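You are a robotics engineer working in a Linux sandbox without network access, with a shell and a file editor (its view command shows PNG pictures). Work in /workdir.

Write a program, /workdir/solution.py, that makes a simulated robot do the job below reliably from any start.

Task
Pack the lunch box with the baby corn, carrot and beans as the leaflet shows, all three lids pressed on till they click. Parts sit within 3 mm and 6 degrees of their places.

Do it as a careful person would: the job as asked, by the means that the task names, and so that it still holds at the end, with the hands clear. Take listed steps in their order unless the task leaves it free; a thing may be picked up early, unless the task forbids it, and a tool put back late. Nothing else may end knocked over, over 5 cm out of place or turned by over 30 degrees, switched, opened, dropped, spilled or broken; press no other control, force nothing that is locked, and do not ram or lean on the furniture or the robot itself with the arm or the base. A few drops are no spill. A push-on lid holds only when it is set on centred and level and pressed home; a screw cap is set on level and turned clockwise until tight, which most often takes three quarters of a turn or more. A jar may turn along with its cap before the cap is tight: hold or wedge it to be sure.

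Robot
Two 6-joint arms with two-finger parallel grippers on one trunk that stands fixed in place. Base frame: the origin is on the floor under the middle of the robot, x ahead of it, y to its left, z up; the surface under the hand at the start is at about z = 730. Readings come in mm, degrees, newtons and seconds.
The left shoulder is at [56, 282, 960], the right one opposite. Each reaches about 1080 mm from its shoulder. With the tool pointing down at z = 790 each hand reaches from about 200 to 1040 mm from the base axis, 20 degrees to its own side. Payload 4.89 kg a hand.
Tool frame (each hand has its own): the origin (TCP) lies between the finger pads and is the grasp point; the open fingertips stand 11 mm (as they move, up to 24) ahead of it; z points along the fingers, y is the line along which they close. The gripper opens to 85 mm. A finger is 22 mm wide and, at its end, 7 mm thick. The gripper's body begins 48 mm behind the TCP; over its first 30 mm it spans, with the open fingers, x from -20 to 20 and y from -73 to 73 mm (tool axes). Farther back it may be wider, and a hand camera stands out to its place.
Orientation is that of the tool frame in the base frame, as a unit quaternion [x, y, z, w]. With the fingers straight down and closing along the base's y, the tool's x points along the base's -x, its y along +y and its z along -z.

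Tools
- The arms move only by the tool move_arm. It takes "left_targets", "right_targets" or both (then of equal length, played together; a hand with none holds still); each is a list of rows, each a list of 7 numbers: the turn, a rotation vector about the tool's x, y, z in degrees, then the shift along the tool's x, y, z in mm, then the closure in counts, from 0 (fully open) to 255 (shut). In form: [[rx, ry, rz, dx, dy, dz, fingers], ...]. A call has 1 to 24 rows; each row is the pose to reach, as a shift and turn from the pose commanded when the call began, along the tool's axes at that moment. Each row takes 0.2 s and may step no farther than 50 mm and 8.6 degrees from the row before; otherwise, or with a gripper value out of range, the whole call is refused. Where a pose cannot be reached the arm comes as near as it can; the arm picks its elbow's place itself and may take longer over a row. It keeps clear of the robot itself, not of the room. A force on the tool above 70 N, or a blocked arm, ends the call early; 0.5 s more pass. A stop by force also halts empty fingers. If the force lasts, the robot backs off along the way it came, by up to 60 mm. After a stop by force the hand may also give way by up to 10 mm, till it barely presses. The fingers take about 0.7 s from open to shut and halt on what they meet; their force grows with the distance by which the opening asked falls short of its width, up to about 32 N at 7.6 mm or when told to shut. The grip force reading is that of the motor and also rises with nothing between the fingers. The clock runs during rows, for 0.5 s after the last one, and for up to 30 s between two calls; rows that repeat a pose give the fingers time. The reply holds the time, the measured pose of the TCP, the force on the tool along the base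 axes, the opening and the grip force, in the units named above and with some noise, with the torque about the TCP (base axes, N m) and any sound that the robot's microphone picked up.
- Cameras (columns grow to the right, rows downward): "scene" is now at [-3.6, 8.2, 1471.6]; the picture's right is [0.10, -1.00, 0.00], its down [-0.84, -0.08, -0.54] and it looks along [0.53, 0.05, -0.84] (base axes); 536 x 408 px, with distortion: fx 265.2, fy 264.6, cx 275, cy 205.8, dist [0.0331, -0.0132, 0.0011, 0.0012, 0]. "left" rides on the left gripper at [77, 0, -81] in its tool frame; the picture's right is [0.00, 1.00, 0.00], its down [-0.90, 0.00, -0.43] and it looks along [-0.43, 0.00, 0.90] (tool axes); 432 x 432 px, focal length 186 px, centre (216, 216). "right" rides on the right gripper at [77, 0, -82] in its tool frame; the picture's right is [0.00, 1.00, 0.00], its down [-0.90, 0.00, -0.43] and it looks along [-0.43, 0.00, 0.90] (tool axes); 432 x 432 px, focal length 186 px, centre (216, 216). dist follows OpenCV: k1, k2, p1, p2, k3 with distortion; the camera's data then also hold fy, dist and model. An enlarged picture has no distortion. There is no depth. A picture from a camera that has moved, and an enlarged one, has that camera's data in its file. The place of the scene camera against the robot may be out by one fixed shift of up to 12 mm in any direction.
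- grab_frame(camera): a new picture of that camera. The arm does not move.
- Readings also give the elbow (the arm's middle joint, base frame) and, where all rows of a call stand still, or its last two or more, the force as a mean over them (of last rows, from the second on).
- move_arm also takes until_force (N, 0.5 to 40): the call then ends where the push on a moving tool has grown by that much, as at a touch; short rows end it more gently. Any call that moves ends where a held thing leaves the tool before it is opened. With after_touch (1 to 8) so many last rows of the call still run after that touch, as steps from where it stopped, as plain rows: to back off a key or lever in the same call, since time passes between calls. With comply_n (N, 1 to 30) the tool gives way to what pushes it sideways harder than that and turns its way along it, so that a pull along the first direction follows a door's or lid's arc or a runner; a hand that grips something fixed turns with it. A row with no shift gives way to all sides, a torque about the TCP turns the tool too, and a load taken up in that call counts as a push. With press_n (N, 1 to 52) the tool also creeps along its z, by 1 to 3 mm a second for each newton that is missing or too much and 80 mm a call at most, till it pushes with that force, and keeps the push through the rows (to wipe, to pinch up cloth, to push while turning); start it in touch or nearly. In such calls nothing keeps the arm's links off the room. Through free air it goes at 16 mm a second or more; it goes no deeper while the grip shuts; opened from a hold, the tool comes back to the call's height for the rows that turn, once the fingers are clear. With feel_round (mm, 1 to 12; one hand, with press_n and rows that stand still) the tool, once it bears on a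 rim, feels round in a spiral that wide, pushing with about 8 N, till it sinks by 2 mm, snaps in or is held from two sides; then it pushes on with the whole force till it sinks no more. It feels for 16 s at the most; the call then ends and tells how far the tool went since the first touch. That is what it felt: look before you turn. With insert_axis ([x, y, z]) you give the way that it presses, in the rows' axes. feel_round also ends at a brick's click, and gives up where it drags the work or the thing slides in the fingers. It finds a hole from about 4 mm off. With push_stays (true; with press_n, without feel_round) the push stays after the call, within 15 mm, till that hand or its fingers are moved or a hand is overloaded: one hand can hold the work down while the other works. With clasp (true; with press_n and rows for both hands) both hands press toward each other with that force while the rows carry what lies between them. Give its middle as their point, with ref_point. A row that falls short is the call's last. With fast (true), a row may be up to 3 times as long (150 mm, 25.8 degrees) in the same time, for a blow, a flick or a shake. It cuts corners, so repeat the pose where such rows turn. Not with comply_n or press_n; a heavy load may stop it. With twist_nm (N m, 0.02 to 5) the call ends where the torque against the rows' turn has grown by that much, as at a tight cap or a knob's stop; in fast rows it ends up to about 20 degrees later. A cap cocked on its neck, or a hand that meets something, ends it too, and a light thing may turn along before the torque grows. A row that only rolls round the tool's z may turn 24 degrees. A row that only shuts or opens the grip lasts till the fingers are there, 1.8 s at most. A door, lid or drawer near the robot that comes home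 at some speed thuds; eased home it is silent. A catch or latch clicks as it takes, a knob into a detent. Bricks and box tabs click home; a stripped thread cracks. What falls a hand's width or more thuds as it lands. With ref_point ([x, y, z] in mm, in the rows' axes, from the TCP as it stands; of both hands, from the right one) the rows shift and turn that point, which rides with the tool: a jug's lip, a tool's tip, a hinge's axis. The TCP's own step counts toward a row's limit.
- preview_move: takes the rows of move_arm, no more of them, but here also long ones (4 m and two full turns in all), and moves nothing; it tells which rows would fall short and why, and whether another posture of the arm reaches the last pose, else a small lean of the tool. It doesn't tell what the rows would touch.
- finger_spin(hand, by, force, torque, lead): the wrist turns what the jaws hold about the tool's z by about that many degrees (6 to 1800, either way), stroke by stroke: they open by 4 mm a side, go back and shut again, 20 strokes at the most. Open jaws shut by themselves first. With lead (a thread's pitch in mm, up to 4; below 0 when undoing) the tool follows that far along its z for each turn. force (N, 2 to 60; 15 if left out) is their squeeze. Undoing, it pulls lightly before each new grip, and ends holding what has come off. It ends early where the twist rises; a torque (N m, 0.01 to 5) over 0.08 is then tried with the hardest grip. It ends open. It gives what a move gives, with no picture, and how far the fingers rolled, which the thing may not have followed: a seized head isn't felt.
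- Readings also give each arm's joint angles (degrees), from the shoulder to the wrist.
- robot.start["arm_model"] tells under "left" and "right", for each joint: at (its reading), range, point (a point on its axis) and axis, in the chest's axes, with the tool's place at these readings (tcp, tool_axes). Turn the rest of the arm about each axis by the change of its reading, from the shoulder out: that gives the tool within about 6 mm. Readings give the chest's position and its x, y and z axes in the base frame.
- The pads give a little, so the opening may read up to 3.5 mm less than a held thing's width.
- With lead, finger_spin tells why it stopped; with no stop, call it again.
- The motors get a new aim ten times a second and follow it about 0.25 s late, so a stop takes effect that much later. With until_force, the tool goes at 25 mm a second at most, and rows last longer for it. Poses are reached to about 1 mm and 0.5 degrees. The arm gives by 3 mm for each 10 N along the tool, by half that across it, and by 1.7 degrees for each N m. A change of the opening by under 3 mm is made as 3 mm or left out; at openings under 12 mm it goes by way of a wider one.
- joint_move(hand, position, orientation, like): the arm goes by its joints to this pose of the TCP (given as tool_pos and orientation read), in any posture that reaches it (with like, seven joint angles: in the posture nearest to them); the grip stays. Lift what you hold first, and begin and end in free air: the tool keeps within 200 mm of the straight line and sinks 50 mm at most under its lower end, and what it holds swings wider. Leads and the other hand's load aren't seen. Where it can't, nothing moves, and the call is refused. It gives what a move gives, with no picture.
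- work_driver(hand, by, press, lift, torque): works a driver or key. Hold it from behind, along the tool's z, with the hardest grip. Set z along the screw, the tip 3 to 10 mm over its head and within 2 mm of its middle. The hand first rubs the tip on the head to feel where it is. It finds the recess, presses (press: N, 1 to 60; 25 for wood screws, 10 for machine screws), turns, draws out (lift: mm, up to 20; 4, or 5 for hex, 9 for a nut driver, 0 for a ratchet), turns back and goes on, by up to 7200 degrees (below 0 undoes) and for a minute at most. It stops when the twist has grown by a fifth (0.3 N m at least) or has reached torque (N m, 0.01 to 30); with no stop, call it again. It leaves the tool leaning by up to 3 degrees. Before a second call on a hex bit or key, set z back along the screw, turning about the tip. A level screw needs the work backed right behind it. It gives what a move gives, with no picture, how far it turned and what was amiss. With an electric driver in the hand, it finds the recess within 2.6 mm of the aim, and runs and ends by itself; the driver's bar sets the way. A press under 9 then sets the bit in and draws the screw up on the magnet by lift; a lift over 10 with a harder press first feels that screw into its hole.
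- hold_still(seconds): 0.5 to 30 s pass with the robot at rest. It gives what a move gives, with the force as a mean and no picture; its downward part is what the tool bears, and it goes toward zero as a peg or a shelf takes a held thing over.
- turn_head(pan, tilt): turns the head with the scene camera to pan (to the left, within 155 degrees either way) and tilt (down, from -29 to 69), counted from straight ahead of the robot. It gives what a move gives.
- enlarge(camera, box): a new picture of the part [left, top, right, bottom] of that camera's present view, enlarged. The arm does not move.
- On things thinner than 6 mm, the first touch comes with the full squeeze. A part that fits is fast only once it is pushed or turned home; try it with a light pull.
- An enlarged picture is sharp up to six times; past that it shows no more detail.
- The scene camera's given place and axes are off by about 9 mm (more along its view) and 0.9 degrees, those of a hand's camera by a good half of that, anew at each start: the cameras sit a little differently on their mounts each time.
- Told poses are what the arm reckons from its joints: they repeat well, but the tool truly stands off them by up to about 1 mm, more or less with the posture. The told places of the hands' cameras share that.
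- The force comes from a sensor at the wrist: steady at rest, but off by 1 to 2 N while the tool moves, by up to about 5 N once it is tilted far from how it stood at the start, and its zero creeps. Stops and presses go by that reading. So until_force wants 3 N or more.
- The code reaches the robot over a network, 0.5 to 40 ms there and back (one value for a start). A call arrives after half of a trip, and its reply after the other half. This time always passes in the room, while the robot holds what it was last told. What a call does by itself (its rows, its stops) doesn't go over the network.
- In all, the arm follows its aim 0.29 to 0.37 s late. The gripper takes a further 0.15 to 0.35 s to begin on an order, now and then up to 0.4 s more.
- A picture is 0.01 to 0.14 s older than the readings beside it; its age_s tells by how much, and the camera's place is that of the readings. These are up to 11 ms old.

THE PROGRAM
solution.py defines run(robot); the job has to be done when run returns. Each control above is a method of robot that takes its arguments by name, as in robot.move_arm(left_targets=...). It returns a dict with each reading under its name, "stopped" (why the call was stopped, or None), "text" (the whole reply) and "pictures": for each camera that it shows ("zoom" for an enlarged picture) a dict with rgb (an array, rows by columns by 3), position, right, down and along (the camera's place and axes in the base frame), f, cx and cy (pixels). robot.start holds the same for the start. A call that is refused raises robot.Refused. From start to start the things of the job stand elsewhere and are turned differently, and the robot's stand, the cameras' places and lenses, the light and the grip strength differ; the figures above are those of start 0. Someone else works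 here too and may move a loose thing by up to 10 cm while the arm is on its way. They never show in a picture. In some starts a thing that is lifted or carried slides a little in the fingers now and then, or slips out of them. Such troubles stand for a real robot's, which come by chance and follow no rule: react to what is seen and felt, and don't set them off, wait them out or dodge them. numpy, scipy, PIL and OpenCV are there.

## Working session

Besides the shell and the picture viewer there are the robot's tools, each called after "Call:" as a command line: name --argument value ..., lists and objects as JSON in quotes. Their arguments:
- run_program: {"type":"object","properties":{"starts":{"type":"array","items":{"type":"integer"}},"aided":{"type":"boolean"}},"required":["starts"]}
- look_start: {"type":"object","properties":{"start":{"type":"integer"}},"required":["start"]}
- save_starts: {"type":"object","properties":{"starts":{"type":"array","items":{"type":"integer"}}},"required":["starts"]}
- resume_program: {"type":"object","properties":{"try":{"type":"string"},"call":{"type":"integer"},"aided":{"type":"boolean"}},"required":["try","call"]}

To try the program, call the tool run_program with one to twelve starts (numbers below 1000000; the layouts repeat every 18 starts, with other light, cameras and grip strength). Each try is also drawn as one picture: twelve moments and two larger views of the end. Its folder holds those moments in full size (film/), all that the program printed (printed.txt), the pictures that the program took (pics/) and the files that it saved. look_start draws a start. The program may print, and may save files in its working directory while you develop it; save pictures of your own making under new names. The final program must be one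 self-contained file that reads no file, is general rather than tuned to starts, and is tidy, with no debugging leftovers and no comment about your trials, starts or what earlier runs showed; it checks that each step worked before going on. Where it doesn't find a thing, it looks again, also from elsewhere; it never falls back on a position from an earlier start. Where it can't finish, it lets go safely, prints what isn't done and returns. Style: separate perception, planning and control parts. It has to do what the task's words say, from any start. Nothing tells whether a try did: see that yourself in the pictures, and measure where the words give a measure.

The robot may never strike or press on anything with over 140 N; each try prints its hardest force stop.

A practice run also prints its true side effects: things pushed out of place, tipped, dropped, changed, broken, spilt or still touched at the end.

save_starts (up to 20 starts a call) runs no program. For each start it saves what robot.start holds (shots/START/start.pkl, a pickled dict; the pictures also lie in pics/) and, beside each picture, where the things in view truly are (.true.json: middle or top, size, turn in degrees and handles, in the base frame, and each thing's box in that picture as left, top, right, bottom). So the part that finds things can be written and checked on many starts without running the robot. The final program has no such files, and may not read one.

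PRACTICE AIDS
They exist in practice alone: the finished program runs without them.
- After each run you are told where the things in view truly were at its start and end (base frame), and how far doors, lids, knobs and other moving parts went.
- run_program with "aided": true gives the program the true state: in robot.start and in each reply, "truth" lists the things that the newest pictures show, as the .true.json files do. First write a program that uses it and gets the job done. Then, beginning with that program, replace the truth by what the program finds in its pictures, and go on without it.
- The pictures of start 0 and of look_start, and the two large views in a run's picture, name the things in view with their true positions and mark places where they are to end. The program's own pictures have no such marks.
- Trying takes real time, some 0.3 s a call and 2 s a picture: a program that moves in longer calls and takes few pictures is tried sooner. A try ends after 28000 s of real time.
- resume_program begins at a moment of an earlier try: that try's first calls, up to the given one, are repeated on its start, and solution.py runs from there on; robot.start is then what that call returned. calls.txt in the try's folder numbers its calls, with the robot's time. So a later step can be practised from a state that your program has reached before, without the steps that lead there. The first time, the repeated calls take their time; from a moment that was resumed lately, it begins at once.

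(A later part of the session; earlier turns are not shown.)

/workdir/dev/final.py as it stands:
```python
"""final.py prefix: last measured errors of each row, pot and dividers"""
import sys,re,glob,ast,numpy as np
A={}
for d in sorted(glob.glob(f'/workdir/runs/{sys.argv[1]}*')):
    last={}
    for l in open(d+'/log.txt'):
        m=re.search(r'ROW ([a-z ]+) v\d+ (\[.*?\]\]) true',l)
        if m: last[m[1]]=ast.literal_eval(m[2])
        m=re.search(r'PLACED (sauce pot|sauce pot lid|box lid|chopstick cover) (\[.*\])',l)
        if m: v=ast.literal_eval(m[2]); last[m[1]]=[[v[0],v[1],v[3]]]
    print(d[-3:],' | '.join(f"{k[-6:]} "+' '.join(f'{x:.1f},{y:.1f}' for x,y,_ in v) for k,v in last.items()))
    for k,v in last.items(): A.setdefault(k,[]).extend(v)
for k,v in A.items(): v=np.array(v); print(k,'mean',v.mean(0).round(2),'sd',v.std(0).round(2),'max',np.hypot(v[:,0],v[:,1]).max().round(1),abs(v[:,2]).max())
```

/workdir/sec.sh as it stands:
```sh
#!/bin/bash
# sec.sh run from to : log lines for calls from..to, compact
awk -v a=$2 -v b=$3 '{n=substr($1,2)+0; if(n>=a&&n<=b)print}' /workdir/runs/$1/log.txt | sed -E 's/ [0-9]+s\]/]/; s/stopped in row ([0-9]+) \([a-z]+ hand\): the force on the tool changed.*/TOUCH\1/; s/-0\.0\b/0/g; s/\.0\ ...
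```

Call:
run_program --starts '[136,137,138,139,140,141,142,143,144,145,146,147]'

```text
start 136: the program ran to its end; ended at 892 s after 657 calls; force stops 0; side effects: none; picture: runs/051_start136/film.png
truly, at the start (base frame, mm): divider middle [597.0, 155.0, 757.0], turned 0.0 degrees; divider middle [597.0, 5.0, 757.0], turned 0.0 degrees; baby corn cob middle [558.0, 389.0, 749.0], turned 172.0 degrees; carrot baton middle [616.0, 490.0, 745.0], turned -134.0 degrees; trimmed bean middle [491.0, 482.0, 747.0], turned 57.0 degrees; baby corn cob middle [359.0, 209.0, 749.0], turned -6.0 degrees; carrot baton middle [342.0, 478.0, 748.0], turned 56.0 degrees; trimmed bean middle [662.0, 190.0, 747.0], turned -140.0 degrees; baby corn cob middle [403.0, 449.0, 749.0], turned -95.0 degrees; carrot baton middle [682.0, 373.0, 746.0], turned 165.0 degrees; trimmed bean middle [402.0, 313.0, 747.0], turned 138.0 degrees; sauce pot middle [339.0, 65.0, 753.0], turned -15.0 degrees; short chopstick middle [365.0, -195.0, 754.0], turned -90.0 degrees; short chopstick middle [405.0, -195.0, 754.0], turned -90.0 degrees; sauce pot lid middle [453.0, -170.0, 748.0], turned -90.0 degrees; lunch box lid middle [607.0, -244.0, 752.0], turned 92.0 degrees
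truly, at the end (base frame, mm): divider middle [473.0, 119.0, 761.0], turned 90.0 degrees; divider middle [473.0, 70.0, 761.0], turned 90.0 degrees; baby corn cob middle [473.0, 151.0, 753.0], turned 0.0 degrees; carrot baton middle [472.0, 95.0, 752.0], turned -179.0 degrees; trimmed bean middle [474.0, 47.0, 751.0], turned 0.0 degrees; baby corn cob middle [473.0, 135.0, 753.0], turned 2.0 degrees; carrot baton middle [474.0, 109.0, 752.0], turned 0.0 degrees; trimmed bean middle [473.0, 34.0, 751.0], turned -180.0 degrees; baby corn cob middle [474.0, 167.0, 753.0], turned -1.0 degrees; carrot baton middle [473.0, 80.0, 752.0], turned -179.0 degrees; trimmed bean middle [473.0, 59.0, 751.0], turned -180.0 degrees; sauce pot middle [475.0, 2.0, 757.0], turned -6.0 degrees; short chopstick middle [479.0, 80.0, 795.0], turned -90.0 degrees; short chopstick middle [469.0, 80.0, 795.0], turned -90.0 degrees; sauce pot lid middle [475.0, 2.0, 770.0], turned -140.0 degrees; lunch box lid middle [473.0, 80.0, 792.0], turned 90.0 degrees
349 the bean touched down too early
657 The lunch box is packed and all three lids clicked.

start 137: the program ran to its end; ended at 949 s after 721 calls; force stops 0; side effects: none; picture: runs/051_start137/film.png
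truly, at the start (base frame, mm): divider middle [697.0, 105.0, 757.0], turned 0.0 degrees; divider middle [697.0, -45.0, 757.0], turned 0.0 degrees; baby corn cob middle [527.0, 405.0, 749.0], turned 175.0 degrees; carrot baton middle [474.0, 195.0, 748.0], turned 136.0 degrees; trimmed bean middle [714.0, 327.0, 747.0], turned -176.0 degrees; baby corn cob middle [764.0, 278.0, 749.0], turned 26.0 degrees; carrot baton middle [655.0, 252.0, 748.0], turned -120.0 degrees; trimmed bean middle [413.0, 298.0, 735.0], turned 107.0 degrees; baby corn cob middle [717.0, 446.0, 737.0], turned -165.0 degrees; carrot baton middle [559.0, 443.0, 736.0], turned 4.0 degrees; trimmed bean middle [438.0, 10.0, 747.0], turned 28.0 degrees; sauce pot middle [790.0, 36.0, 748.0], turned 99.0 degrees; short chopstick middle [465.0, -245.0, 754.0], turned -90.0 degrees; short chopstick middle [505.0, -245.0, 754.0], turned -90.0 degrees; sauce pot lid middle [548.0, -267.0, 748.0], turned 79.0 degrees; lunch box lid middle [713.0, -245.0, 752.0], turned -90.0 degrees
truly, at the end (base frame, mm): divider middle [573.0, 69.0, 761.0], turned 90.0 degrees; divider middle [574.0, 19.0, 761.0], turned 90.0 degrees; baby corn cob middle [574.0, 85.0, 753.0], turned -2.0 degrees; carrot baton middle [574.0, 30.0, 752.0], turned 180.0 degrees; trimmed bean middle [574.0, -15.0, 751.0], turned -180.0 degrees; baby corn cob middle [574.0, 101.0, 753.0], turned 0.0 degrees; carrot baton middle [574.0, 58.0, 752.0], turned 180.0 degrees; trimmed bean middle [574.0, -3.0, 751.0], turned 0.0 degrees; baby corn cob middle [574.0, 117.0, 753.0], turned -1.0 degrees; carrot baton middle [574.0, 45.0, 752.0], turned 0.0 degrees; trimmed bean middle [574.0, 10.0, 751.0], turned 0.0 degrees; sauce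 pot middle [573.0, -48.0, 757.0], turned 140.0 degrees; sauce pot lid middle [573.0, -48.0, 770.0], turned 5.0 degrees; lunch box lid middle [574.0, 30.0, 792.0], turned -90.0 degrees; chopstick cover middle [574.0, 30.0, 798.0], turned -90.0 degrees; green tray middle [573.0, -735.0, 745.0], turned -90.0 degrees
151 the baby corn has to be taken afresh
367 the carrot has to be taken afresh
523 the sauce pot has to be taken afresh
721 The lunch box is packed and all three lids clicked.

start 138: the program ran to its end; ended at 885 s after 677 calls; force stops 0; side effects: none; picture: runs/051_start138/film.png
truly, at the start (base frame, mm): divider middle [747.0, 105.0, 757.0], turned 0.0 degrees; divider middle [747.0, -45.0, 757.0], turned 0.0 degrees; baby corn cob middle [730.0, 356.0, 749.0], turned -79.0 degrees; carrot baton middle [468.0, 412.0, 736.0], turned 80.0 degrees; trimmed bean middle [796.0, 216.0, 747.0], turned -7.0 degrees; baby corn cob middle [767.0, 478.0, 737.0], turned 150.0 degrees; carrot baton middle [551.0, 446.0, 736.0], turned 3.0 degrees; trimmed bean middle [563.0, 342.0, 747.0], turned 112.0 degrees; baby corn cob middle [676.0, 454.0, 743.0], turned 103.0 degrees; carrot baton middle [559.0, 224.0, 748.0], turned 37.0 degrees; trimmed bean middle [812.0, 157.0, 747.0], turned -11.0 degrees; sauce pot middle [508.0, -5.0, 753.0], turned -15.0 degrees; short chopstick middle [515.0, -245.0, 754.0], turned -90.0 degrees; short chopstick middle [555.0, -245.0, 754.0], turned -90.0 degrees; sauce pot lid middle [601.0, -313.0, 748.0], turned 5.0 degrees; lunch box lid middle [776.0, -311.0, 752.0], turned -92.0 degrees
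truly, at the end (base frame, mm): divider middle [622.0, 71.0, 761.0], turned 90.0 degrees; divider middle [622.0, 21.0, 761.0], turned -90.0 degrees; baby corn cob middle [623.0, 118.0, 753.0], turned -2.0 degrees; carrot baton middle [622.0, 46.0, 752.0], turned 0.0 degrees; trimmed bean middle [622.0, -14.0, 751.0], turned 0.0 degrees; baby corn cob middle [622.0, 102.0, 753.0], turned 0.0 degrees; carrot baton middle [622.0, 32.0, 752.0], turned 0.0 degrees; trimmed bean middle [623.0, 11.0, 751.0], turned -180.0 degrees; baby corn cob middle [622.0, 86.0, 753.0], turned 1.0 degrees; carrot baton middle [623.0, 60.0, 752.0], turned 0.0 degrees; trimmed bean middle [622.0, -1.0, 751.0], turned 0.0 degrees; sauce pot middle [623.0, -47.0, 757.0], turned -25.0 degrees; short chopstick middle [627.0, 31.0, 795.0], turned -90.0 degrees; short chopstick middle [618.0, 31.0, 795.0], turned -90.0 degrees; sauce pot lid middle [623.0, -47.0, 770.0], turned -55.0 degrees; lunch box lid middle [622.0, 31.0, 792.0], turned -90.0 degrees
115 the fingers could not get at the divider
211 the baby corn has to be taken afresh
677 The lunch box is packed and all three lids clicked.

start 139: the program ran to its end; ended at 1094 s after 792 calls; force stops 0; side effects: none; picture: runs/051_start139/film.png
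truly, at the start (base frame, mm): divider middle [647.0, 105.0, 757.0], turned 0.0 degrees; divider middle [647.0, -45.0, 757.0], turned 0.0 degrees; baby corn cob middle [509.0, 250.0, 749.0], turned 94.0 degrees; carrot baton middle [410.0, 448.0, 743.0], turned -35.0 degrees; trimmed bean middle [369.0, 220.0, 735.0], turned 102.0 degrees; baby corn cob middle [582.0, 168.0, 749.0], turned -171.0 degrees; carrot baton middle [408.0, 128.0, 748.0], turned -162.0 degrees; trimmed bean middle [601.0, 50.0, 747.0], turned -97.0 degrees; baby corn cob middle [614.0, 426.0, 749.0], turned 15.0 degrees; carrot baton middle [512.0, 351.0, 748.0], turned 83.0 degrees; trimmed bean middle [441.0, 350.0, 747.0], turned 40.0 degrees; sauce pot middle [402.0, -65.0, 753.0], turned -28.0 degrees; short chopstick middle [415.0, -245.0, 754.0], turned -90.0 degrees; short chopstick middle [455.0, -245.0, 754.0], turned -90.0 degrees; sauce pot lid middle [503.0, -220.0, 748.0], turned -90.0 degrees; lunch box lid middle [664.0, -222.0, 752.0], turned -86.0 degrees
truly, at the end (base frame, mm): divider middle [523.0, 71.0, 761.0], turned 90.0 degrees; divider middle [523.0, 21.0, 761.0], turned -90.0 degrees; baby corn cob middle [523.0, 101.0, 753.0], turned 0.0 degrees; carrot baton middle [524.0, 31.0, 752.0], turned 179.0 degrees; trimmed bean middle [523.0, -2.0, 751.0], turned -180.0 degrees; baby corn cob middle [524.0, 82.0, 753.0], turned 4.0 degrees; carrot baton middle [523.0, 59.0, 752.0], turned -180.0 degrees; trimmed bean middle [524.0, -14.0, 751.0], turned 0.0 degrees; baby corn cob middle [524.0, 118.0, 753.0], turned -1.0 degrees; carrot baton middle [523.0, 46.0, 752.0], turned 0.0 degrees; trimmed bean middle [524.0, 11.0, 751.0], turned 0.0 degrees; sauce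 pot middle [523.0, -48.0, 757.0], turned -38.0 degrees; short chopstick middle [529.0, 31.0, 795.0], turned -90.0 degrees; short chopstick middle [519.0, 32.0, 795.0], turned -90.0 degrees; sauce pot lid middle [523.0, -48.0, 770.0], turned -160.0 degrees; lunch box lid middle [523.0, 31.0, 792.0], turned -90.0 degrees
199 the baby corn has to be taken afresh
392 the carrot touched down too early
422 the bean has to be taken afresh
508 the bean has to be taken afresh
792 The lunch box is packed and all three lids clicked.

start 140: the program ran to its end; ended at 919 s after 683 calls; force stops 0; side effects: none; picture: runs/051_start140/film.png
truly, at the start (base frame, mm): divider middle [697.0, 5.0, 757.0], turned 0.0 degrees; divider middle [697.0, -145.0, 757.0], turned 0.0 degrees; baby corn cob middle [578.0, 218.0, 749.0], turned 81.0 degrees; carrot baton middle [518.0, 258.0, 748.0], turned 131.0 degrees; trimmed bean middle [522.0, 349.0, 743.0], turned 112.0 degrees; baby corn cob middle [799.0, -35.0, 737.0], turned 79.0 degrees; carrot baton middle [752.0, 127.0, 748.0], turned -141.0 degrees; trimmed bean middle [464.0, -61.0, 747.0], turned 37.0 degrees; baby corn cob middle [709.0, 197.0, 749.0], turned 18.0 degrees; carrot baton middle [458.0, 36.0, 748.0], turned 75.0 degrees; trimmed bean middle [579.0, 130.0, 747.0], turned -14.0 degrees; sauce pot middle [754.0, -186.0, 753.0], turned -36.0 degrees; short chopstick middle [465.0, -345.0, 754.0], turned -90.0 degrees; short chopstick middle [505.0, -345.0, 754.0], turned -90.0 degrees; sauce pot lid middle [553.0, -320.0, 748.0], turned -90.0 degrees; lunch box lid middle [713.0, -345.0, 752.0], turned -90.0 degrees
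truly, at the end (base frame, mm): divider middle [573.0, -30.0, 761.0], turned 90.0 degrees; divider middle [573.0, -80.0, 761.0], turned -90.0 degrees; baby corn cob middle [574.0, 1.0, 753.0], turned 0.0 degrees; carrot baton middle [574.0, -41.0, 752.0], turned 180.0 degrees; trimmed bean middle [573.0, -90.0, 751.0], turned 0.0 degrees; baby corn cob middle [574.0, 17.0, 753.0], turned 1.0 degrees; carrot baton middle [574.0, -69.0, 752.0], turned -180.0 degrees; trimmed bean middle [574.0, -102.0, 751.0], turned 0.0 degrees; baby corn cob middle [573.0, -15.0, 753.0], turned 2.0 degrees; carrot baton middle [574.0, -55.0, 752.0], turned -180.0 degrees; trimmed bean middle [573.0, -116.0, 751.0], turned 0.0 degrees; sauce pot middle [574.0, -148.0, 757.0], turned -104.0 degrees; short chopstick middle [578.0, -69.0, 795.0], turned -90.0 degrees; short chopstick middle [569.0, -70.0, 795.0], turned -90.0 degrees; sauce pot lid middle [574.0, -148.0, 770.0], turned -145.0 degrees; lunch box lid middle [573.0, -70.0, 792.0], turned -90.0 degrees
479 the fingers missed the sauce pot
683 The lunch box is packed and all three lids clicked.

start 141: the program ran to its end; ended at 371 s after 306 calls; force stops 0; side effects: lb cob1 is still touched; picture: runs/051_start141/film.png
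truly, at the start (base frame, mm): divider middle [697.0, 105.0, 757.0], turned 0.0 degrees; divider middle [697.0, -45.0, 757.0], turned 0.0 degrees; baby corn cob middle [741.0, 345.0, 749.0], turned 180.0 degrees; carrot baton middle [609.0, 287.0, 748.0], turned -97.0 degrees; trimmed bean middle [635.0, 175.0, 747.0], turned 165.0 degrees; baby corn cob middle [659.0, 447.0, 737.0], turned -178.0 degrees; carrot baton middle [514.0, 423.0, 748.0], turned 36.0 degrees; trimmed bean middle [438.0, 252.0, 747.0], turned -148.0 degrees; baby corn cob middle [724.0, 376.0, 749.0], turned -175.0 degrees; carrot baton middle [747.0, 68.0, 748.0], turned 46.0 degrees; trimmed bean middle [413.0, 94.0, 735.0], turned 98.0 degrees; sauce pot middle [462.0, -55.0, 753.0], turned -52.0 degrees; short chopstick middle [465.0, -245.0, 754.0], turned -90.0 degrees; short chopstick middle [505.0, -245.0, 754.0], turned -90.0 degrees; sauce pot lid middle [553.0, -220.0, 748.0], turned -90.0 degrees; lunch box lid middle [713.0, -245.0, 752.0], turned -90.0 degrees
truly, at the end (base frame, mm): divider middle [573.0, 70.0, 761.0], turned 90.0 degrees; divider middle [573.0, 20.0, 761.0], turned -90.0 degrees; baby corn cob middle [573.0, 117.0, 753.0], turned -1.0 degrees; carrot baton middle [609.0, 287.0, 748.0], turned -96.0 degrees; trimmed bean middle [635.0, 175.0, 747.0], turned 165.0 degrees; baby corn cob middle [481.0, 440.0, 1022.0], turned 90.0 degrees; carrot baton middle [514.0, 423.0, 748.0], turned 36.0 degrees; trimmed bean middle [438.0, 252.0, 747.0], turned -148.0 degrees; baby corn cob middle [724.0, 376.0, 749.0], turned -175.0 degrees; carrot baton middle [747.0, 68.0, 748.0], turned 46.0 degrees; trimmed bean middle [413.0, 94.0, 735.0], turned 98.0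 degrees; sauce pot middle [462.0, -55.0, 753.0], turned -52.0 degrees; short chopstick middle [465.0, -245.0, 754.0], turned -90.0 degrees; short chopstick middle [505.0, -245.0, 754.0], turned -90.0 degrees; sauce pot lid middle [553.0, -220.0, 748.0], turned -90.0 degrees; lunch box lid middle [713.0, -245.0, 752.0], turned -90.0 degrees
153 the fingers could not get at the divider
222 the baby corn has to be taken afresh
275 there is no room to lay the baby corn down
277 there is no room to lay the baby corn down
279 there is no room to lay the baby corn down
281 there is no room to lay the baby corn down
283 there is no room to lay the baby corn down
285 there is no room to lay the baby corn down
287 there is no room to lay the baby corn down
289 there is no room to lay the baby corn down
291 there is no room to lay the baby corn down
293 there is no room to lay the baby corn down
295 there is no room to lay the baby corn down
297 there is no room to lay the baby corn down
299 there is no room to lay the baby corn down
301 there is no room to lay the baby corn down
303 Giving up: there is no room to lay the baby corn down
305 While withdrawing: there is no room to lay the baby corn down
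306 Not done: baby corn, baby corn, carrot, carrot, carrot, bean, bean, bean, sauce pot, sauce

start 142: the program ran to its end; ended at 924 s after 649 calls; force stops 0; side effects: none; picture: runs/051_start142/film.png
truly, at the start (base frame, mm): divider middle [647.0, 55.0, 757.0], turned 0.0 degrees; divider middle [647.0, -95.0, 757.0], turned 0.0 degrees; baby corn cob middle [735.0, 356.0, 745.0], turned 18.0 degrees; carrot baton middle [495.0, 379.0, 748.0], turned 31.0 degrees; trimmed bean middle [648.0, 397.0, 743.0], turned 72.0 degrees; baby corn cob middle [663.0, 195.0, 749.0], turned 123.0 degrees; carrot baton middle [410.0, 8.0, 748.0], turned -141.0 degrees; trimmed bean middle [644.0, 278.0, 747.0], turned -5.0 degrees; baby corn cob middle [566.0, 146.0, 749.0], turned -103.0 degrees; carrot baton middle [409.0, 104.0, 748.0], turned -14.0 degrees; trimmed bean middle [539.0, 303.0, 747.0], turned 119.0 degrees; sauce pot middle [401.0, -91.0, 753.0], turned 76.0 degrees; short chopstick middle [415.0, -295.0, 754.0], turned -90.0 degrees; short chopstick middle [455.0, -295.0, 754.0], turned -90.0 degrees; sauce pot lid middle [503.0, -270.0, 748.0], turned -90.0 degrees; lunch box lid middle [674.0, -383.0, 752.0], turned 72.0 degrees
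truly, at the end (base frame, mm): divider middle [523.0, 21.0, 761.0], turned 90.0 degrees; divider middle [523.0, -29.0, 761.0], turned -90.0 degrees; baby corn cob middle [523.0, 69.0, 753.0], turned -1.0 degrees; carrot baton middle [523.0, 10.0, 752.0], turned 0.0 degrees; trimmed bean middle [523.0, -51.0, 751.0], turned 1.0 degrees; baby corn cob middle [522.0, 34.0, 753.0], turned 3.0 degrees; carrot baton middle [523.0, -4.0, 752.0], turned -179.0 degrees; trimmed bean middle [523.0, -40.0, 751.0], turned 1.0 degrees; baby corn cob middle [522.0, 52.0, 753.0], turned 1.0 degrees; carrot baton middle [523.0, -18.0, 752.0], turned 0.0 degrees; trimmed bean middle [524.0, -64.0, 751.0], turned -180.0 degrees; sauce pot middle [524.0, -97.0, 757.0], turned 66.0 degrees; sauce pot lid middle [524.0, -97.0, 770.0], turned -155.0 degrees; lunch box lid middle [523.0, -19.0, 792.0], turned 90.0 degrees; chopstick cover middle [523.0, -19.0, 798.0], turned -90.0 degrees
649 The lunch box is packed and all three lids clicked.

start 143: the program ran to its end; ended at 947 s after 704 calls; force stops 0; side effects: none; picture: runs/051_start143/film.png
truly, at the start (base frame, mm): divider middle [747.0, 5.0, 757.0], turned 0.0 degrees; divider middle [747.0, -145.0, 757.0], turned 0.0 degrees; baby corn cob middle [744.0, 224.0, 749.0], turned -172.0 degrees; carrot baton middle [777.0, 88.0, 748.0], turned 96.0 degrees; trimmed bean middle [532.0, 214.0, 747.0], turned -174.0 degrees; baby corn cob middle [883.0, 164.0, 737.0], turned -89.0 degrees; carrot baton middle [468.0, 80.0, 736.0], turned 93.0 degrees; trimmed bean middle [563.0, 346.0, 743.0], turned 59.0 degrees; baby corn cob middle [785.0, -31.0, 749.0], turned 86.0 degrees; carrot baton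 middle [616.0, 145.0, 748.0], turned 161.0 degrees; trimmed bean middle [512.0, 86.0, 747.0], turned 108.0 degrees; sauce pot middle [469.0, -121.0, 748.0], turned -151.0 degrees; short chopstick middle [515.0, -345.0, 754.0], turned -90.0 degrees; short chopstick middle [555.0, -345.0, 754.0], turned -90.0 degrees; sauce pot lid middle [603.0, -320.0, 748.0], turned -90.0 degrees; lunch box lid middle [780.0, -443.0, 751.0], turned -95.0 degrees
truly, at the end (base frame, mm): divider middle [623.0, -29.0, 761.0], turned 91.0 degrees; divider middle [623.0, -79.0, 761.0], turned -90.0 degrees; baby corn cob middle [623.0, -16.0, 753.0], turned 3.0 degrees; carrot baton middle [623.0, -40.0, 752.0], turned -180.0 degrees; trimmed bean middle [624.0, -89.0, 751.0], turned -180.0 degrees; baby corn cob middle [623.0, 2.0, 753.0], turned 1.0 degrees; carrot baton middle [623.0, -68.0, 752.0], turned 0.0 degrees; trimmed bean middle [624.0, -101.0, 751.0], turned 1.0 degrees; baby corn cob middle [622.0, 18.0, 753.0], turned -1.0 degrees; carrot baton middle [623.0, -54.0, 752.0], turned -180.0 degrees; trimmed bean middle [624.0, -114.0, 751.0], turned -180.0 degrees; sauce pot middle [624.0, -146.0, 757.0], turned -66.0 degrees; sauce pot lid middle [624.0, -146.0, 770.0], turned -160.0 degrees; lunch box lid middle [623.0, -69.0, 792.0], turned 90.0 degrees; chopstick cover middle [623.0, -69.0, 798.0], turned -90.0 degrees
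189 the baby corn has to be taken afresh
704 The lunch box is packed and all three lids clicked.

start 144: the program ran to its end; ended at 969 s after 710 calls; force stops 0; side effects: none; picture: runs/051_start144/film.png
truly, at the start (base frame, mm): divider middle [597.0, 55.0, 757.0], turned 0.0 degrees; divider middle [597.0, -95.0, 757.0], turned 0.0 degrees; baby corn cob middle [404.0, 251.0, 749.0], turned -67.0 degrees; carrot baton middle [475.0, 290.0, 748.0], turned 63.0 degrees; trimmed bean middle [585.0, 401.0, 735.0], turned 0.0 degrees; baby corn cob middle [542.0, 195.0, 749.0], turned 171.0 degrees; carrot baton middle [361.0, 390.0, 745.0], turned 76.0 degrees; trimmed bean middle [360.0, 41.0, 747.0], turned -57.0 degrees; baby corn cob middle [672.0, 286.0, 749.0], turned 27.0 degrees; carrot baton middle [367.0, -61.0, 748.0], turned -82.0 degrees; trimmed bean middle [455.0, 382.0, 747.0], turned -128.0 degrees; sauce pot middle [319.0, -265.0, 748.0], turned -138.0 degrees; short chopstick middle [365.0, -295.0, 754.0], turned -90.0 degrees; short chopstick middle [405.0, -295.0, 754.0], turned -90.0 degrees; sauce pot lid middle [449.0, -344.0, 748.0], turned 179.0 degrees; lunch box lid middle [646.0, -342.0, 752.0], turned 7.0 degrees
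truly, at the end (base frame, mm): divider middle [471.0, 20.0, 761.0], turned 90.0 degrees; divider middle [472.0, -29.0, 761.0], turned -90.0 degrees; baby corn cob middle [472.0, 35.0, 753.0], turned 0.0 degrees; carrot baton middle [472.0, -19.0, 752.0], turned 0.0 degrees; trimmed bean middle [471.0, -65.0, 751.0], turned 0.0 degrees; baby corn cob middle [472.0, 68.0, 753.0], turned -2.0 degrees; carrot baton middle [473.0, -5.0, 752.0], turned 0.0 degrees; trimmed bean middle [473.0, -40.0, 751.0], turned 0.0 degrees; baby corn cob middle [472.0, 51.0, 753.0], turned -1.0 degrees; carrot baton middle [471.0, 9.0, 752.0], turned 0.0 degrees; trimmed bean middle [472.0, -53.0, 751.0], turned -179.0 degrees; sauce pot middle [473.0, -98.0, 757.0], turned -160.0 degrees; sauce pot lid middle [473.0, -98.0, 770.0], turned 119.0 degrees; lunch box lid middle [472.0, -20.0, 792.0], turned 90.0 degrees; chopstick cover middle [472.0, -20.0, 798.0], turned -90.0 degrees
166 the baby corn has to be taken afresh
505 the sauce pot has to be taken afresh
710 The lunch box is packed and all three lids clicked.

start 145: the program ran to its end; ended at 1000 s after 727 calls; force stops 0; side effects: none; picture: runs/051_start145/film.png
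truly, at the start (base frame, mm): divider middle [647.0, 5.0, 757.0], turned 0.0 degrees; divider middle [647.0, -145.0, 757.0], turned 0.0 degrees; baby corn cob middle [727.0, 203.0, 748.0], turned -138.0 degrees; carrot baton middle [733.0, 304.0, 745.0], turned 133.0 degrees; trimmed bean middle [435.0, 232.0, 747.0], turned 112.0 degrees; baby corn cob middle [723.0, -33.0, 749.0], turned 54.0 degrees; carrot baton middle [410.0, 42.0, 748.0], turned -40.0 degrees; trimmed bean middle [366.0, 197.0, 735.0], turned -104.0 degrees; baby corn cob middle [627.0, 147.0, 749.0], turned 69.0 degrees; carrot baton middle [400.0, -96.0, 748.0], turned 44.0 degrees; trimmed bean middle [583.0, 347.0, 743.0], turned -105.0 degrees; sauce pot middle [707.0, -190.0, 753.0], turned 43.0 degrees; short chopstick middle [415.0, -345.0, 754.0], turned -90.0 degrees; short chopstick middle [455.0, -345.0, 754.0], turned -90.0 degrees; sauce pot lid middle [503.0, -320.0, 748.0], turned -90.0 degrees; lunch box lid middle [663.0, -345.0, 752.0], turned -90.0 degrees
truly, at the end (base frame, mm): divider middle [523.0, -29.0, 761.0], turned 90.0 degrees; divider middle [522.0, -79.0, 761.0], turned -90.0 degrees; baby corn cob middle [523.0, 2.0, 753.0], turned 3.0 degrees; carrot baton middle [524.0, -40.0, 752.0], turned -180.0 degrees; trimmed bean middle [524.0, -90.0, 751.0], turned -179.0 degrees; baby corn cob middle [523.0, 17.0, 753.0], turned -3.0 degrees; carrot baton middle [524.0, -69.0, 752.0], turned 0.0 degrees; trimmed bean middle [521.0, -103.0, 751.0], turned 0.0 degrees; baby corn cob middle [523.0, -14.0, 753.0], turned 3.0 degrees; carrot baton middle [523.0, -55.0, 752.0], turned 0.0 degrees; trimmed bean middle [523.0, -115.0, 751.0], turned -180.0 degrees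; sauce pot middle [523.0, -147.0, 757.0], turned -35.0 degrees; short chopstick middle [528.0, -69.0, 795.0], turned -90.0 degrees; short chopstick middle [518.0, -69.0, 795.0], turned -90.0 degrees; sauce pot lid middle [523.0, -147.0, 770.0], turned -150.0 degrees; lunch box lid middle [523.0, -69.0, 792.0], turned -90.0 degrees
527 the fingers missed the sauce pot
727 The lunch box is packed and all three lids clicked.

start 146: the program ran to its end; ended at 1143 s after 852 calls; force stops 0; side effects: none; picture: runs/051_start146/film.png
truly, at the start (base frame, mm): divider middle [597.0, -45.0, 757.0], turned 0.0 degrees; divider middle [597.0, -195.0, 757.0], turned 0.0 degrees; baby corn cob middle [642.0, 231.0, 749.0], turned 57.0 degrees; carrot baton middle [632.0, 125.0, 748.0], turned -70.0 degrees; trimmed bean middle [440.0, 259.0, 747.0], turned 2.0 degrees; baby corn cob middle [551.0, 137.0, 749.0], turned -149.0 degrees; carrot baton middle [534.0, 285.0, 747.0], turned -111.0 degrees; trimmed bean middle [377.0, 207.0, 747.0], turned 12.0 degrees; baby corn cob middle [697.0, 8.0, 737.0], turned 79.0 degrees; carrot baton middle [343.0, -81.0, 748.0], turned -67.0 degrees; trimmed bean middle [434.0, 148.0, 747.0], turned -35.0 degrees; sauce pot middle [339.0, -217.0, 753.0], turned 109.0 degrees; short chopstick middle [365.0, -395.0, 754.0], turned -90.0 degrees; short chopstick middle [405.0, -395.0, 754.0], turned -90.0 degrees; sauce pot lid middle [453.0, -370.0, 748.0], turned -90.0 degrees; lunch box lid middle [613.0, -395.0, 752.0], turned -90.0 degrees
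truly, at the end (base frame, mm): divider middle [474.0, -82.0, 761.0], turned 90.0 degrees; divider middle [474.0, -131.0, 761.0], turned -90.0 degrees; baby corn cob middle [474.0, -51.0, 753.0], turned -1.0 degrees; carrot baton middle [474.0, -92.0, 752.0], turned 0.0 degrees; trimmed bean middle [473.0, -154.0, 751.0], turned 0.0 degrees; baby corn cob middle [474.0, -67.0, 753.0], turned -2.0 degrees; carrot baton middle [475.0, -121.0, 752.0], turned -180.0 degrees; trimmed bean middle [474.0, -142.0, 751.0], turned 0.0 degrees; baby corn cob middle [473.0, -34.0, 753.0], turned -1.0 degrees; carrot baton middle [474.0, -107.0, 752.0], turned 0.0 degrees; trimmed bean middle [473.0, -167.0, 751.0], turned 0.0 degrees; sauce pot middle [475.0, -199.0, 757.0], turned 99.0 degrees; sauce pot lid middle [475.0, -199.0, 770.0], turned -150.0 degrees; lunch box lid middle [474.0, -122.0, 792.0], turned -90.0 degrees; chopstick cover middle [474.0, -122.0, 798.0], turned -90.0 degrees; lunch box middle [474.0, -122.0, 764.0], turned -90.0 degrees
90 row 3 (left): the held thing left the tool
438 the bean touched down too early
602 the bean touched down too early
852 The lunch box is packed and all three lids clicked.

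start 147: the program ran to its end; ended at 1075 s after 799 calls; force stops 0; side effects: none; picture: runs/051_start147/film.png
truly, at the start (base frame, mm): divider middle [747.0, 105.0, 757.0], turned 0.0 degrees; divider middle [747.0, -45.0, 757.0], turned 0.0 degrees; baby corn cob middle [735.0, 405.0, 749.0], turned -122.0 degrees; carrot baton middle [541.0, 232.0, 748.0], turned -103.0 degrees; trimmed bean middle [512.0, 310.0, 747.0], turned 32.0 degrees; baby corn cob middle [843.0, 415.0, 743.0], turned 39.0 degrees; carrot baton middle [776.0, 311.0, 748.0], turned -144.0 degrees; trimmed bean middle [522.0, 415.0, 747.0], turned 156.0 degrees; baby corn cob middle [646.0, 176.0, 749.0], turned -144.0 degrees; carrot baton middle [487.0, 92.0, 748.0], turned 89.0 degrees; trimmed bean middle [608.0, 445.0, 744.0], turned 102.0 degrees; sauce pot middle [490.0, 4.0, 753.0], turned 0.0 degrees; short chopstick middle [515.0, -245.0, 754.0], turned -90.0 degrees; short chopstick middle [555.0, -245.0, 754.0], turned -90.0 degrees; sauce pot lid middle [603.0, -220.0, 748.0], turned -90.0 degrees; lunch box lid middle [792.0, -319.0, 752.0], turned 68.0 degrees
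truly, at the end (base frame, mm): divider middle [623.0, 69.0, 761.0], turned 90.0 degrees; divider middle [623.0, 19.0, 761.0], turned 90.0 degrees; baby corn cob middle [623.0, 85.0, 753.0], turned 0.0 degrees; carrot baton middle [623.0, 30.0, 752.0], turned 180.0 degrees; trimmed bean middle [624.0, 8.0, 751.0], turned 0.0 degrees; baby corn cob middle [624.0, 116.0, 753.0], turned -2.0 degrees; carrot baton middle [624.0, 57.0, 752.0], turned 180.0 degrees; trimmed bean middle [624.0, -16.0, 751.0], turned -180.0 degrees; baby corn cob middle [623.0, 100.0, 753.0], turned 0.0 degrees; carrot baton middle [624.0, 44.0, 752.0], turned -180.0 degrees; trimmed bean middle [623.0, -3.0, 751.0], turned 0.0 degrees; sauce pot middle [624.0, -49.0, 757.0], turned 10.0 degrees; short chopstick middle [628.0, 29.0, 795.0], turned -90.0 degrees; short chopstick middle [619.0, 29.0, 795.0], turned -90.0 degrees; sauce pot lid middle [624.0, -49.0, 770.0], turned -160.0 degrees; lunch box lid middle [623.0, 29.0, 792.0], turned 90.0 degrees
284 the baby corn has to be taken afresh
420 the bean touched down too early
643 the box lid is not where it was
675 the box lid has to be taken afresh
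799 The lunch box is packed and all three lids clicked.
```

```bash
cd /workdir && python dev/final.py 051 2>&1 | cut -c1-200; ./sec.sh 051_start141 252 279 190 | grep -v "sight/matches\|settle\|recover" | head -40; grep NOTE runs/051_start141/log.txt | sed 's/ of .*//' | cut -c1-200 | head -12
```

```text
136 y corn -0.1,0.1 -0.4,0.5 -1.0,0.3 | carrot 0.1,0.5 -0.1,-0.3 -1.0,0.2 | bean -1.0,-0.4 -0.5,-0.2 -0.0,-0.1 | ce pot 0.3,0.4 | ot lid -0.1,0.4 | ox lid 0.0,0.1 | pstick -0.0,0.4 -0.0,0.5 |  cover -
137 y corn -0.5,0.1 -0.6,0.6 -0.3,0.4 | carrot -0.0,0.1 0.4,-0.5 0.5,-0.1 | bean -0.2,0.4 -0.2,0.0 -0.1,-0.2 | ce pot 0.1,-0.3 | ot lid -0.2,0.1 | ox lid -0.0,-0.1 | pstick 0.1,-0.1 0.2,0.5 |  cover -
138 y corn -0.5,0.1 -0.8,0.8 -1.6,0.2 | carrot 0.1,0.1 -0.9,0.0 -0.3,0.2 | bean -0.0,0.1 -0.6,0.5 -0.5,1.1 | ce pot 0.6,-0.2 | ot lid 0.2,-0.6 | ox lid -0.0,0.1 | pstick 0.0,-0.4 0.1,0.3 |  cover -0.4
139 y corn 0.2,-0.6 -0.1,-2.6 -1.2,-0.2 | carrot -0.4,0.3 0.7,-0.1 -1.1,0.4 | bean -0.1,-0.1 -0.1,0.1 -0.5,-0.2 | ce pot 1.2,-0.2 | ot lid 0.3,-0.7 | ox lid 0.0,0.1 | pstick -0.8,0.4 -0.0,0.6 |  cover
140 y corn 0.1,-0.4 -0.7,0.6 0.1,0.0 | carrot 0.5,-0.1 1.1,-0.8 0.4,-0.4 | bean -1.1,-0.0 -0.5,-1.0 0.2,0.2 | ce pot -0.0,-0.3 | ot lid -0.1,0.5 | ox lid -0.0,0.0 | pstick 0.5,-0.1 -0.4,0.8 |  cover -
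141 y corn -0.1,-0.3
142 y corn 0.4,0.1 -0.8,-1.2 -1.3,0.2 | carrot 0.3,0.5 0.2,0.1 0.1,-0.1 | bean -0.4,-0.8 0.2,-0.2 -0.0,0.4 | ce pot 0.2,0.2 | ot lid 0.1,0.3 | ox lid -0.1,0.1 | pstick -0.6,0.4 -0.2,0.9 |  cover -1.1,
143 y corn -0.3,-0.3 0.4,-1.3 0.4,-0.2 | carrot -0.1,0.5 -0.1,-0.7 0.1,-0.5 | bean 0.1,-0.7 0.0,-0.4 0.4,0.4 | ce pot -0.4,0.0 | ot lid -0.1,0.0 | ox lid -0.0,-0.0 | pstick -0.0,0.2 0.2,0.9 |  cover -
144 y corn -0.3,-0.2 -0.1,-0.1 -0.5,-0.8 | carrot -0.3,0.2 0.3,-0.6 0.8,-0.3 | bean 0.5,-0.3 -0.9,-0.4 0.0,-1.2 | ce pot 0.1,-0.1 | ot lid 0.8,-0.1 | ox lid 0.1,0.1 | pstick 0.0,0.4 0.9,0.6 |  cover -
145 y corn -0.1,-0.8 0.2,0.7 -0.7,0.1 | carrot 0.7,0.4 1.2,-0.5 0.4,-0.1 | bean 0.5,-0.3 -0.6,-0.2 -2.0,-0.3 | ce pot 0.2,-0.8 | ot lid -0.3,-0.5 | ox lid -0.0,-0.0 | pstick -0.2,-0.1 0.3,0.4 |  cover
146 y corn -0.9,0.4 -0.1,-0.0 -0.5,-0.0 | carrot 0.1,0.6 1.1,-0.3 -0.1,0.0 | bean -0.0,-0.3 -0.7,-0.1 -0.4,0.3 | ce pot -0.2,0.4 | ot lid -0.1,0.8 | ox lid -0.0,-0.1 | pstick -0.6,0.8 -0.9,0.9 |  cove
147 y corn -0.3,-0.1 -0.5,0.9 -0.4,-0.1 | carrot 0.4,0.1 -0.5,-0.1 0.3,0.1 | bean 0.1,-0.6 0.6,-0.0 -0.9,0.7 | ce pot 0.5,-0.1 | ot lid 0.4,-0.2 | ox lid -0.0,0.1 | pstick -0.2,0.1 0.0,0.3 |  cover -1
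baby corn mean [-0.38 -0.09 -0.09] sd [0.48 0.67 1.66] max 2.6 3.7
carrot mean [ 0.15 -0.04  0.02] sd [0.55 0.36 0.25] max 1.4 0.8
bean mean [-0.26 -0.12  0.1 ] sd [0.53 0.47 0.29] max 2.0 0.8
sauce pot mean [ 0.24 -0.09  0.  ] sd [0.41 0.33 0.  ] max 1.2 0.0
sauce pot lid mean [0.08 0.   0.  ] sd [0.31 0.46 0.  ] max 0.8 0.0
box lid mean [0.   0.04 0.  ] sd [0.04 0.08 0.  ] max 0.1 0.0
chopstick mean [-0.07  0.4  -0.09] sd [0.4  0.35 0.33] max 1.3 0.8
chopstick cover mean [-0.93  0.05 -0.18] sd [0.4  0.26 0.14] max 1.9 0.4
[252] SETTLE 2 [0.59,0,-0.1,-0.28,-0.23,0] [0.09,0.1,0.2,0.06,-0.23,-0.11]
[253] l check/tidy/sweep/probe 14 [572.5,118.1,778,0,-0.2,0] F [-0.7,-0.6,1.4] T [0.08,-0.1,0.03] w 40.3 0 
[254] l check/tidy/sweep/probe 4 [572.3,118,773.5,0,-0.2,-0.1] F [-0.2,-0.8,1] T [0.15,-0.02,0.01] w 40.3 0 
[255] l check/tidy/sweep 1 [572.3,118,773.6,0,-0.2,-0.1] F [-0.4,-0.8,1] T [0.14,-0.04,0.01] w 40.3 0.1 
[256] l check/tidy/sweep 10 [573.3,129.8,774.3,0,-0.2,-0.1] F [0.1,-0.5,0.6] T [0.08,0.03,-0.01] w 40.3 0.1 
[257] l check/tidy/sweep 1 [572.2,130.6,774.3,0,-0.2,-0.1] F [0.3,-0.7,-0.4] T [0.08,0.06,0.02] w 40.3 0 
[258] l check/tidy/sweep 1 [572.2,130.5,774.2,0,-0.2,-0.1] F [0.1,-0.7,-0.1] T [0.1,0.02,0.03] w 40.3 0.1 
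[259] l check/tidy/sweep 1 [573.2,129.5,773.4,0,-0.2,0] F [0.1,-0.7,0.1] T [0.11,0.03,0.01] w 40.3 0.1 
[260] l check/tidy/check_row/look_down_on/travel 4 [572.9,129.6,845.6,0,0.1,-0.2] F [0.9,0.1,-0.4] T [-0.01,0.16,0] w 40.3 0 
[261] l check/tidy/check_row/look_down_on/travel 5 [622.7,100.6,844.7,0,0.1,0.2] F [-0.2,0.2,0.3] T [-0.03,-0.03,-0.01] w 85.3 0.1 
[262] fit #283 check/tidy/check_row/check_base/measure box [573,30.3,764,0,0,0] d [0.2,0.4,0,0,0,0] q 1
[262] fit #284 check/tidy/check_row/check_base/measure box [573,30.3,764,0,0,0] d [0.2,0.4,0,0,0,0] q 1
[263] ROW baby corn v137 [[-0.1,-0.3,-1.8]] true []
[263] PLACED baby corn [-0.1,-0.3,0,-1.8,0,0]
[263] ===== baby corn [0,54.4,-10.8,0]
[266] l inspect/travel 10 [689,373.8,889.3,3.7,0,-0.2] F [-0.1,-0.2,-0.6] T [0.03,0,-0.01] w 85.3 0.1 
[270] l inspect/travel 5 [659,446.3,844.9,2.7,0,0] F [-0.1,-0.1,0.2] T [0.04,-0.01,0.01] w 85.3 0 
[271] fit #287 inspect baby corn [658.7,446.7,737.7,-178.5,0.9,0] d [-0.1,-0.5,-1.6,-1.1,3,0] q 0.98
[271] recognise #288 inspect baby corn [658.7,446.6,737.7,-178.5,0.9,0] d [0,-0.5,-1.6,-1.1,0.9,0] q 0.98
[272] GRASP baby corn [658.7,446.7,737.2,-178.5,0,0] hold [0,0,-6.7,90,0,0] 85.2 0.7
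[273] l travel 17 [658.5,446.6,772.4,91.5,0,-0.2] F [-0.7,-0.3,0.6] T [0.06,-0.09,0.02] w 85.3 0.1 
[274] l probe 7 [658.8,446.5,744.1,91.5,0,-0.2] F [-0.4,-0.3,0.6] T [0.05,-0.02,0] w 85.3 0.1 
[275] l grip 1 [658.7,446.5,744.3,91.5,0,-0.2] F [-0.5,-0.4,1.4] T [0.05,-0.02,0] w 81.9 15.3 
[275] PRINT Trying again: there is no room to lay the baby corn down
[277] ===== baby corn [0,54.4,-10.8,0]
[277] PRINT Trying again: there is no room to lay the baby corn down
[279] ===== baby corn [0,54.4,-10.8,0]
[279] PRINT Trying again: there is no room to lay the baby corn down
[73 71s] NOTE divider [[697.0, 104.0, 758.0, 90.0], [742.0, -196.0, 758.0, 90.0]]
[73 71s] NOTE baby corn [[740.0, 345.0, 749.0, 180.0], [655.0, 442.0, 749.0, -176.0], [723.0, 376.0, 749.0, -175.0]]
[73 71s] NOTE carrot [[747.0, 68.0, 748.0, 46.0], [514.0, 423.0, 748.0, 37.0], [609.0, 287.0, 748.0, 83.0]]
[73 71s] NOTE bean [[437.0, 252.0, 747.0, 32.0], [634.0, 174.0, 747.0, 166.0], [416.0, 99.0, 747.0, 96.0]]
[73 71s] NOTE sauce pot [[462.0, -56.0, 754.0, 0.0]]
[73 71s] NOTE sauce pot lid [[553.0, -221.0, 748.0, 75.0]]
[73 71s] NOTE box lid [[713.0, -246.0, 752.0, 90.0]]
[73 71s] NOTE chopstick [[505.0, -246.0, 754.0, -90.0], [465.0, -245.0, 754.0, -90.0]]
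[73 71s] NOTE chopstick cover [[606.0, -245.0, 749.0, 90.0]]
[164 154s] NOTE divider [[697.0, -46.0, 758.0, 90.0]]
[170 165s] NOTE divider [[697.0, -46.0, 758.0, 90.0]]
```

```bash
cd /workdir && grep "NOTE divider" runs/051_start1{38,41}/log.txt | cut -c1-420; ./sec.sh 051_start141 120 172 170 | grep "fit #\|identify\|recognise\|PRINT" | grep -v sightings | awk '{ if ($NF+0>0.5 || /PRINT/) print }' | head -24; echo; ./sec.sh 051_start138 70 135 170 | grep "fit #\|identify\|recognise\|PRINT" | grep -v sightings | awk '{ if ($NF+0>0.5 || /PRINT/) print }' | head -24
```

```text
runs/051_start138/log.txt:[66 70s] NOTE divider [[746.0, 107.0, 758.0, 90.0], [807.0, -266.0, 758.0, 88.0]] of [([746.0, 107.0], 0.88), ([807.0, -266.0], 0.86), ([747.0, 105.0], 0.8), ([747.0, -43.0], 0.78), ([747.0, -45.0], 0.76), ([800.0, -211.0], 0.58)]
runs/051_start138/log.txt:[124 142s] NOTE divider [[747.0, -45.0, 758.0, 90.0]] of [([747.0, -45.0], 1.0), ([747.0, -63.0], 0.76), ([1000.0, 114.0], 0.54), ([961.0, 38.0], 0.3)]
runs/051_start138/log.txt:[129 152s] NOTE divider [[747.0, -45.0, 758.0, 90.0]] of [([747.0, -44.0], 1.0)]
runs/051_start141/log.txt:[73 71s] NOTE divider [[697.0, 104.0, 758.0, 90.0], [742.0, -196.0, 758.0, 90.0]] of [([697.0, 104.0], 0.83), ([697.0, 104.0], 0.78), ([742.0, -196.0], 0.77), ([697.0, -46.0], 0.77), ([697.0, -46.0], 0.77), ([703.0, -149.0], 0.6), ([752.0, 342.0], 0.56)]
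runs/051_start141/log.txt:[164 154s] NOTE divider [[697.0, -46.0, 758.0, 90.0]] of [([697.0, -46.0], 1.0), ([745.0, -193.0], 0.8), ([745.0, -293.0], 0.8), ([697.0, -63.0], 0.75), ([709.0, -159.0], 0.61), ([711.0, -332.0], 0.56)]
runs/051_start141/log.txt:[170 165s] NOTE divider [[697.0, -46.0, 758.0, 90.0]] of [([697.0, -45.0], 1.0), ([716.0, -165.0], 0.35)]
[126] identify #174 inspect/sight/matches divider [694.8,-55.4,752.4,91.7,0,0.6] d [4.1,-0.3,0,-4.6,0,0.6] q 0.54
[128] identify #176 inspect/sight/matches divider [742.5,-178.7,746.3,91.4,16.2,1.8] d [-5,-2,7.6,11.4,16.2,1.8] q 0.61
[138] identify #184 inspect/sight/matches divider [709.6,-164.9,748.4,0.1,0.1,-0.1] d [7.6,6.4,2.2,0.1,0.1,-0.1] q 0.61
[145] identify #189 inspect/sight/matches divider [697,-33.4,762.1,90,0,0.5] d [4,-0.7,0,2.6,0,0.5] q 0.84
[150] identify #194 inspect/sight/matches divider [708.5,-164,747.8,0,-4.6,-0.2] d [-1.1,0.8,-0.6,-0.1,-4.6,-0.2] q 0.61
[153] fit #195 inspect divider [709.8,-157.6,748.3,0,1.8,1.9] d [1.3,6.4,0.4,0,6.4,2.1] q 0.61
[153] recognise #196 inspect divider [709.8,-157.7,748.2,-0.1,1.9,-1.2] d [1.3,6.4,0.4,-0.1,1.9,-1.2] q 0.61
[153] PRINT Trying again: the fingers could not get at the divider

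[71] identify #134 inspect/sight/matches divider [746.3,106,757.5,90.2,0,0.2] d [3.8,3,0,0.6,0,0.2] q 0.87
[76] identify #139 inspect/sight/matches divider [746.2,106.1,745.3,89.5,1.7,29.8] d [-0.6,0.2,1.5,-0.7,1.7,29.8] q 0.56
[79] fit #140 inspect divider [746.6,105.8,757.1,90.1,0,0.3] d [-0.3,-0.3,-0.4,0,0,0.1] q 0.82
[79] recognise #141 inspect divider [746.6,105.8,757.1,90.1,0,0.1] d [-0.3,-0.3,-0.4,0,0,0.1] q 0.79
[85] fit #142 check_hold divider [657.9,71.3,848.8,-179.8,-0.1,-0.3] d [0,-0.1,0,0,0,0] q 0.97
[85] fit #143 check_hold divider [657.9,71.3,848.6,-179.8,-0.1,-0.3] d [0,-0.1,-0.2,0,0,0] q 0.97
[85] fit #144 check_hold divider [657.8,71.3,848.7,-179.8,0.4,-0.3] d [0.1,-0.1,-0.1,0,0.6,0] q 0.97
[86] fit #145 check_base/measure box [622.7,31.2,764,0.1,0,0] d [-0.2,0.1,0,0,0,0] q 1
[86] fit #146 check_base/measure box [622.7,31.2,764,0.1,0,0] d [-0.2,0.1,0,0,0,0] q 1
[96] fit #147 check/check_part/check_base/measure box [622.8,31.2,764,0.2,0,0] d [0.1,-0.1,0,0,0,0] q 1
[96] fit #148 check/check_part/check_base/measure box [622.8,31.2,764,0.2,0,0] d [0.1,-0.1,0,0,0,0] q 1
[97] fit #149 check/check_part/measure divider [622.4,70.9,761.5,0.3,0,0] d [-0.3,-0.3,0,0.2,0,0] q 1
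[97] fit #150 check/check_part/measure divider [622.4,70.9,761.5,0.3,0,0] d [-0.3,-0.3,0,0.2,0,0] q 1
[112] identify #160 inspect/sight/matches divider [811.3,-267.7,746.4,89.6,-6.2,17.3] d [-1.9,-4.4,2.6,1.8,-6.2,17.3] q 0.8
[115] fit #161 inspect divider [808.5,-263.9,755.9,88,-1.3,20.5] d [4.7,5.4,7.8,-3,4.2,3] q 0.54
[115] recognise #162 inspect divider [808.3,-270.8,755.7,88,-1.1,20.3] d [-3.2,3,9.3,-1.6,-1.1,20.3] q 0.62
[115] PRINT Trying again: the fingers could not get at the divider
[135] identify #216 inspect/sight/matches divider [747.5,-44.8,757.5,90.1,0,-0.3] d [-3.2,2.8,0,0.5,0,-0.3] q 0.84
```

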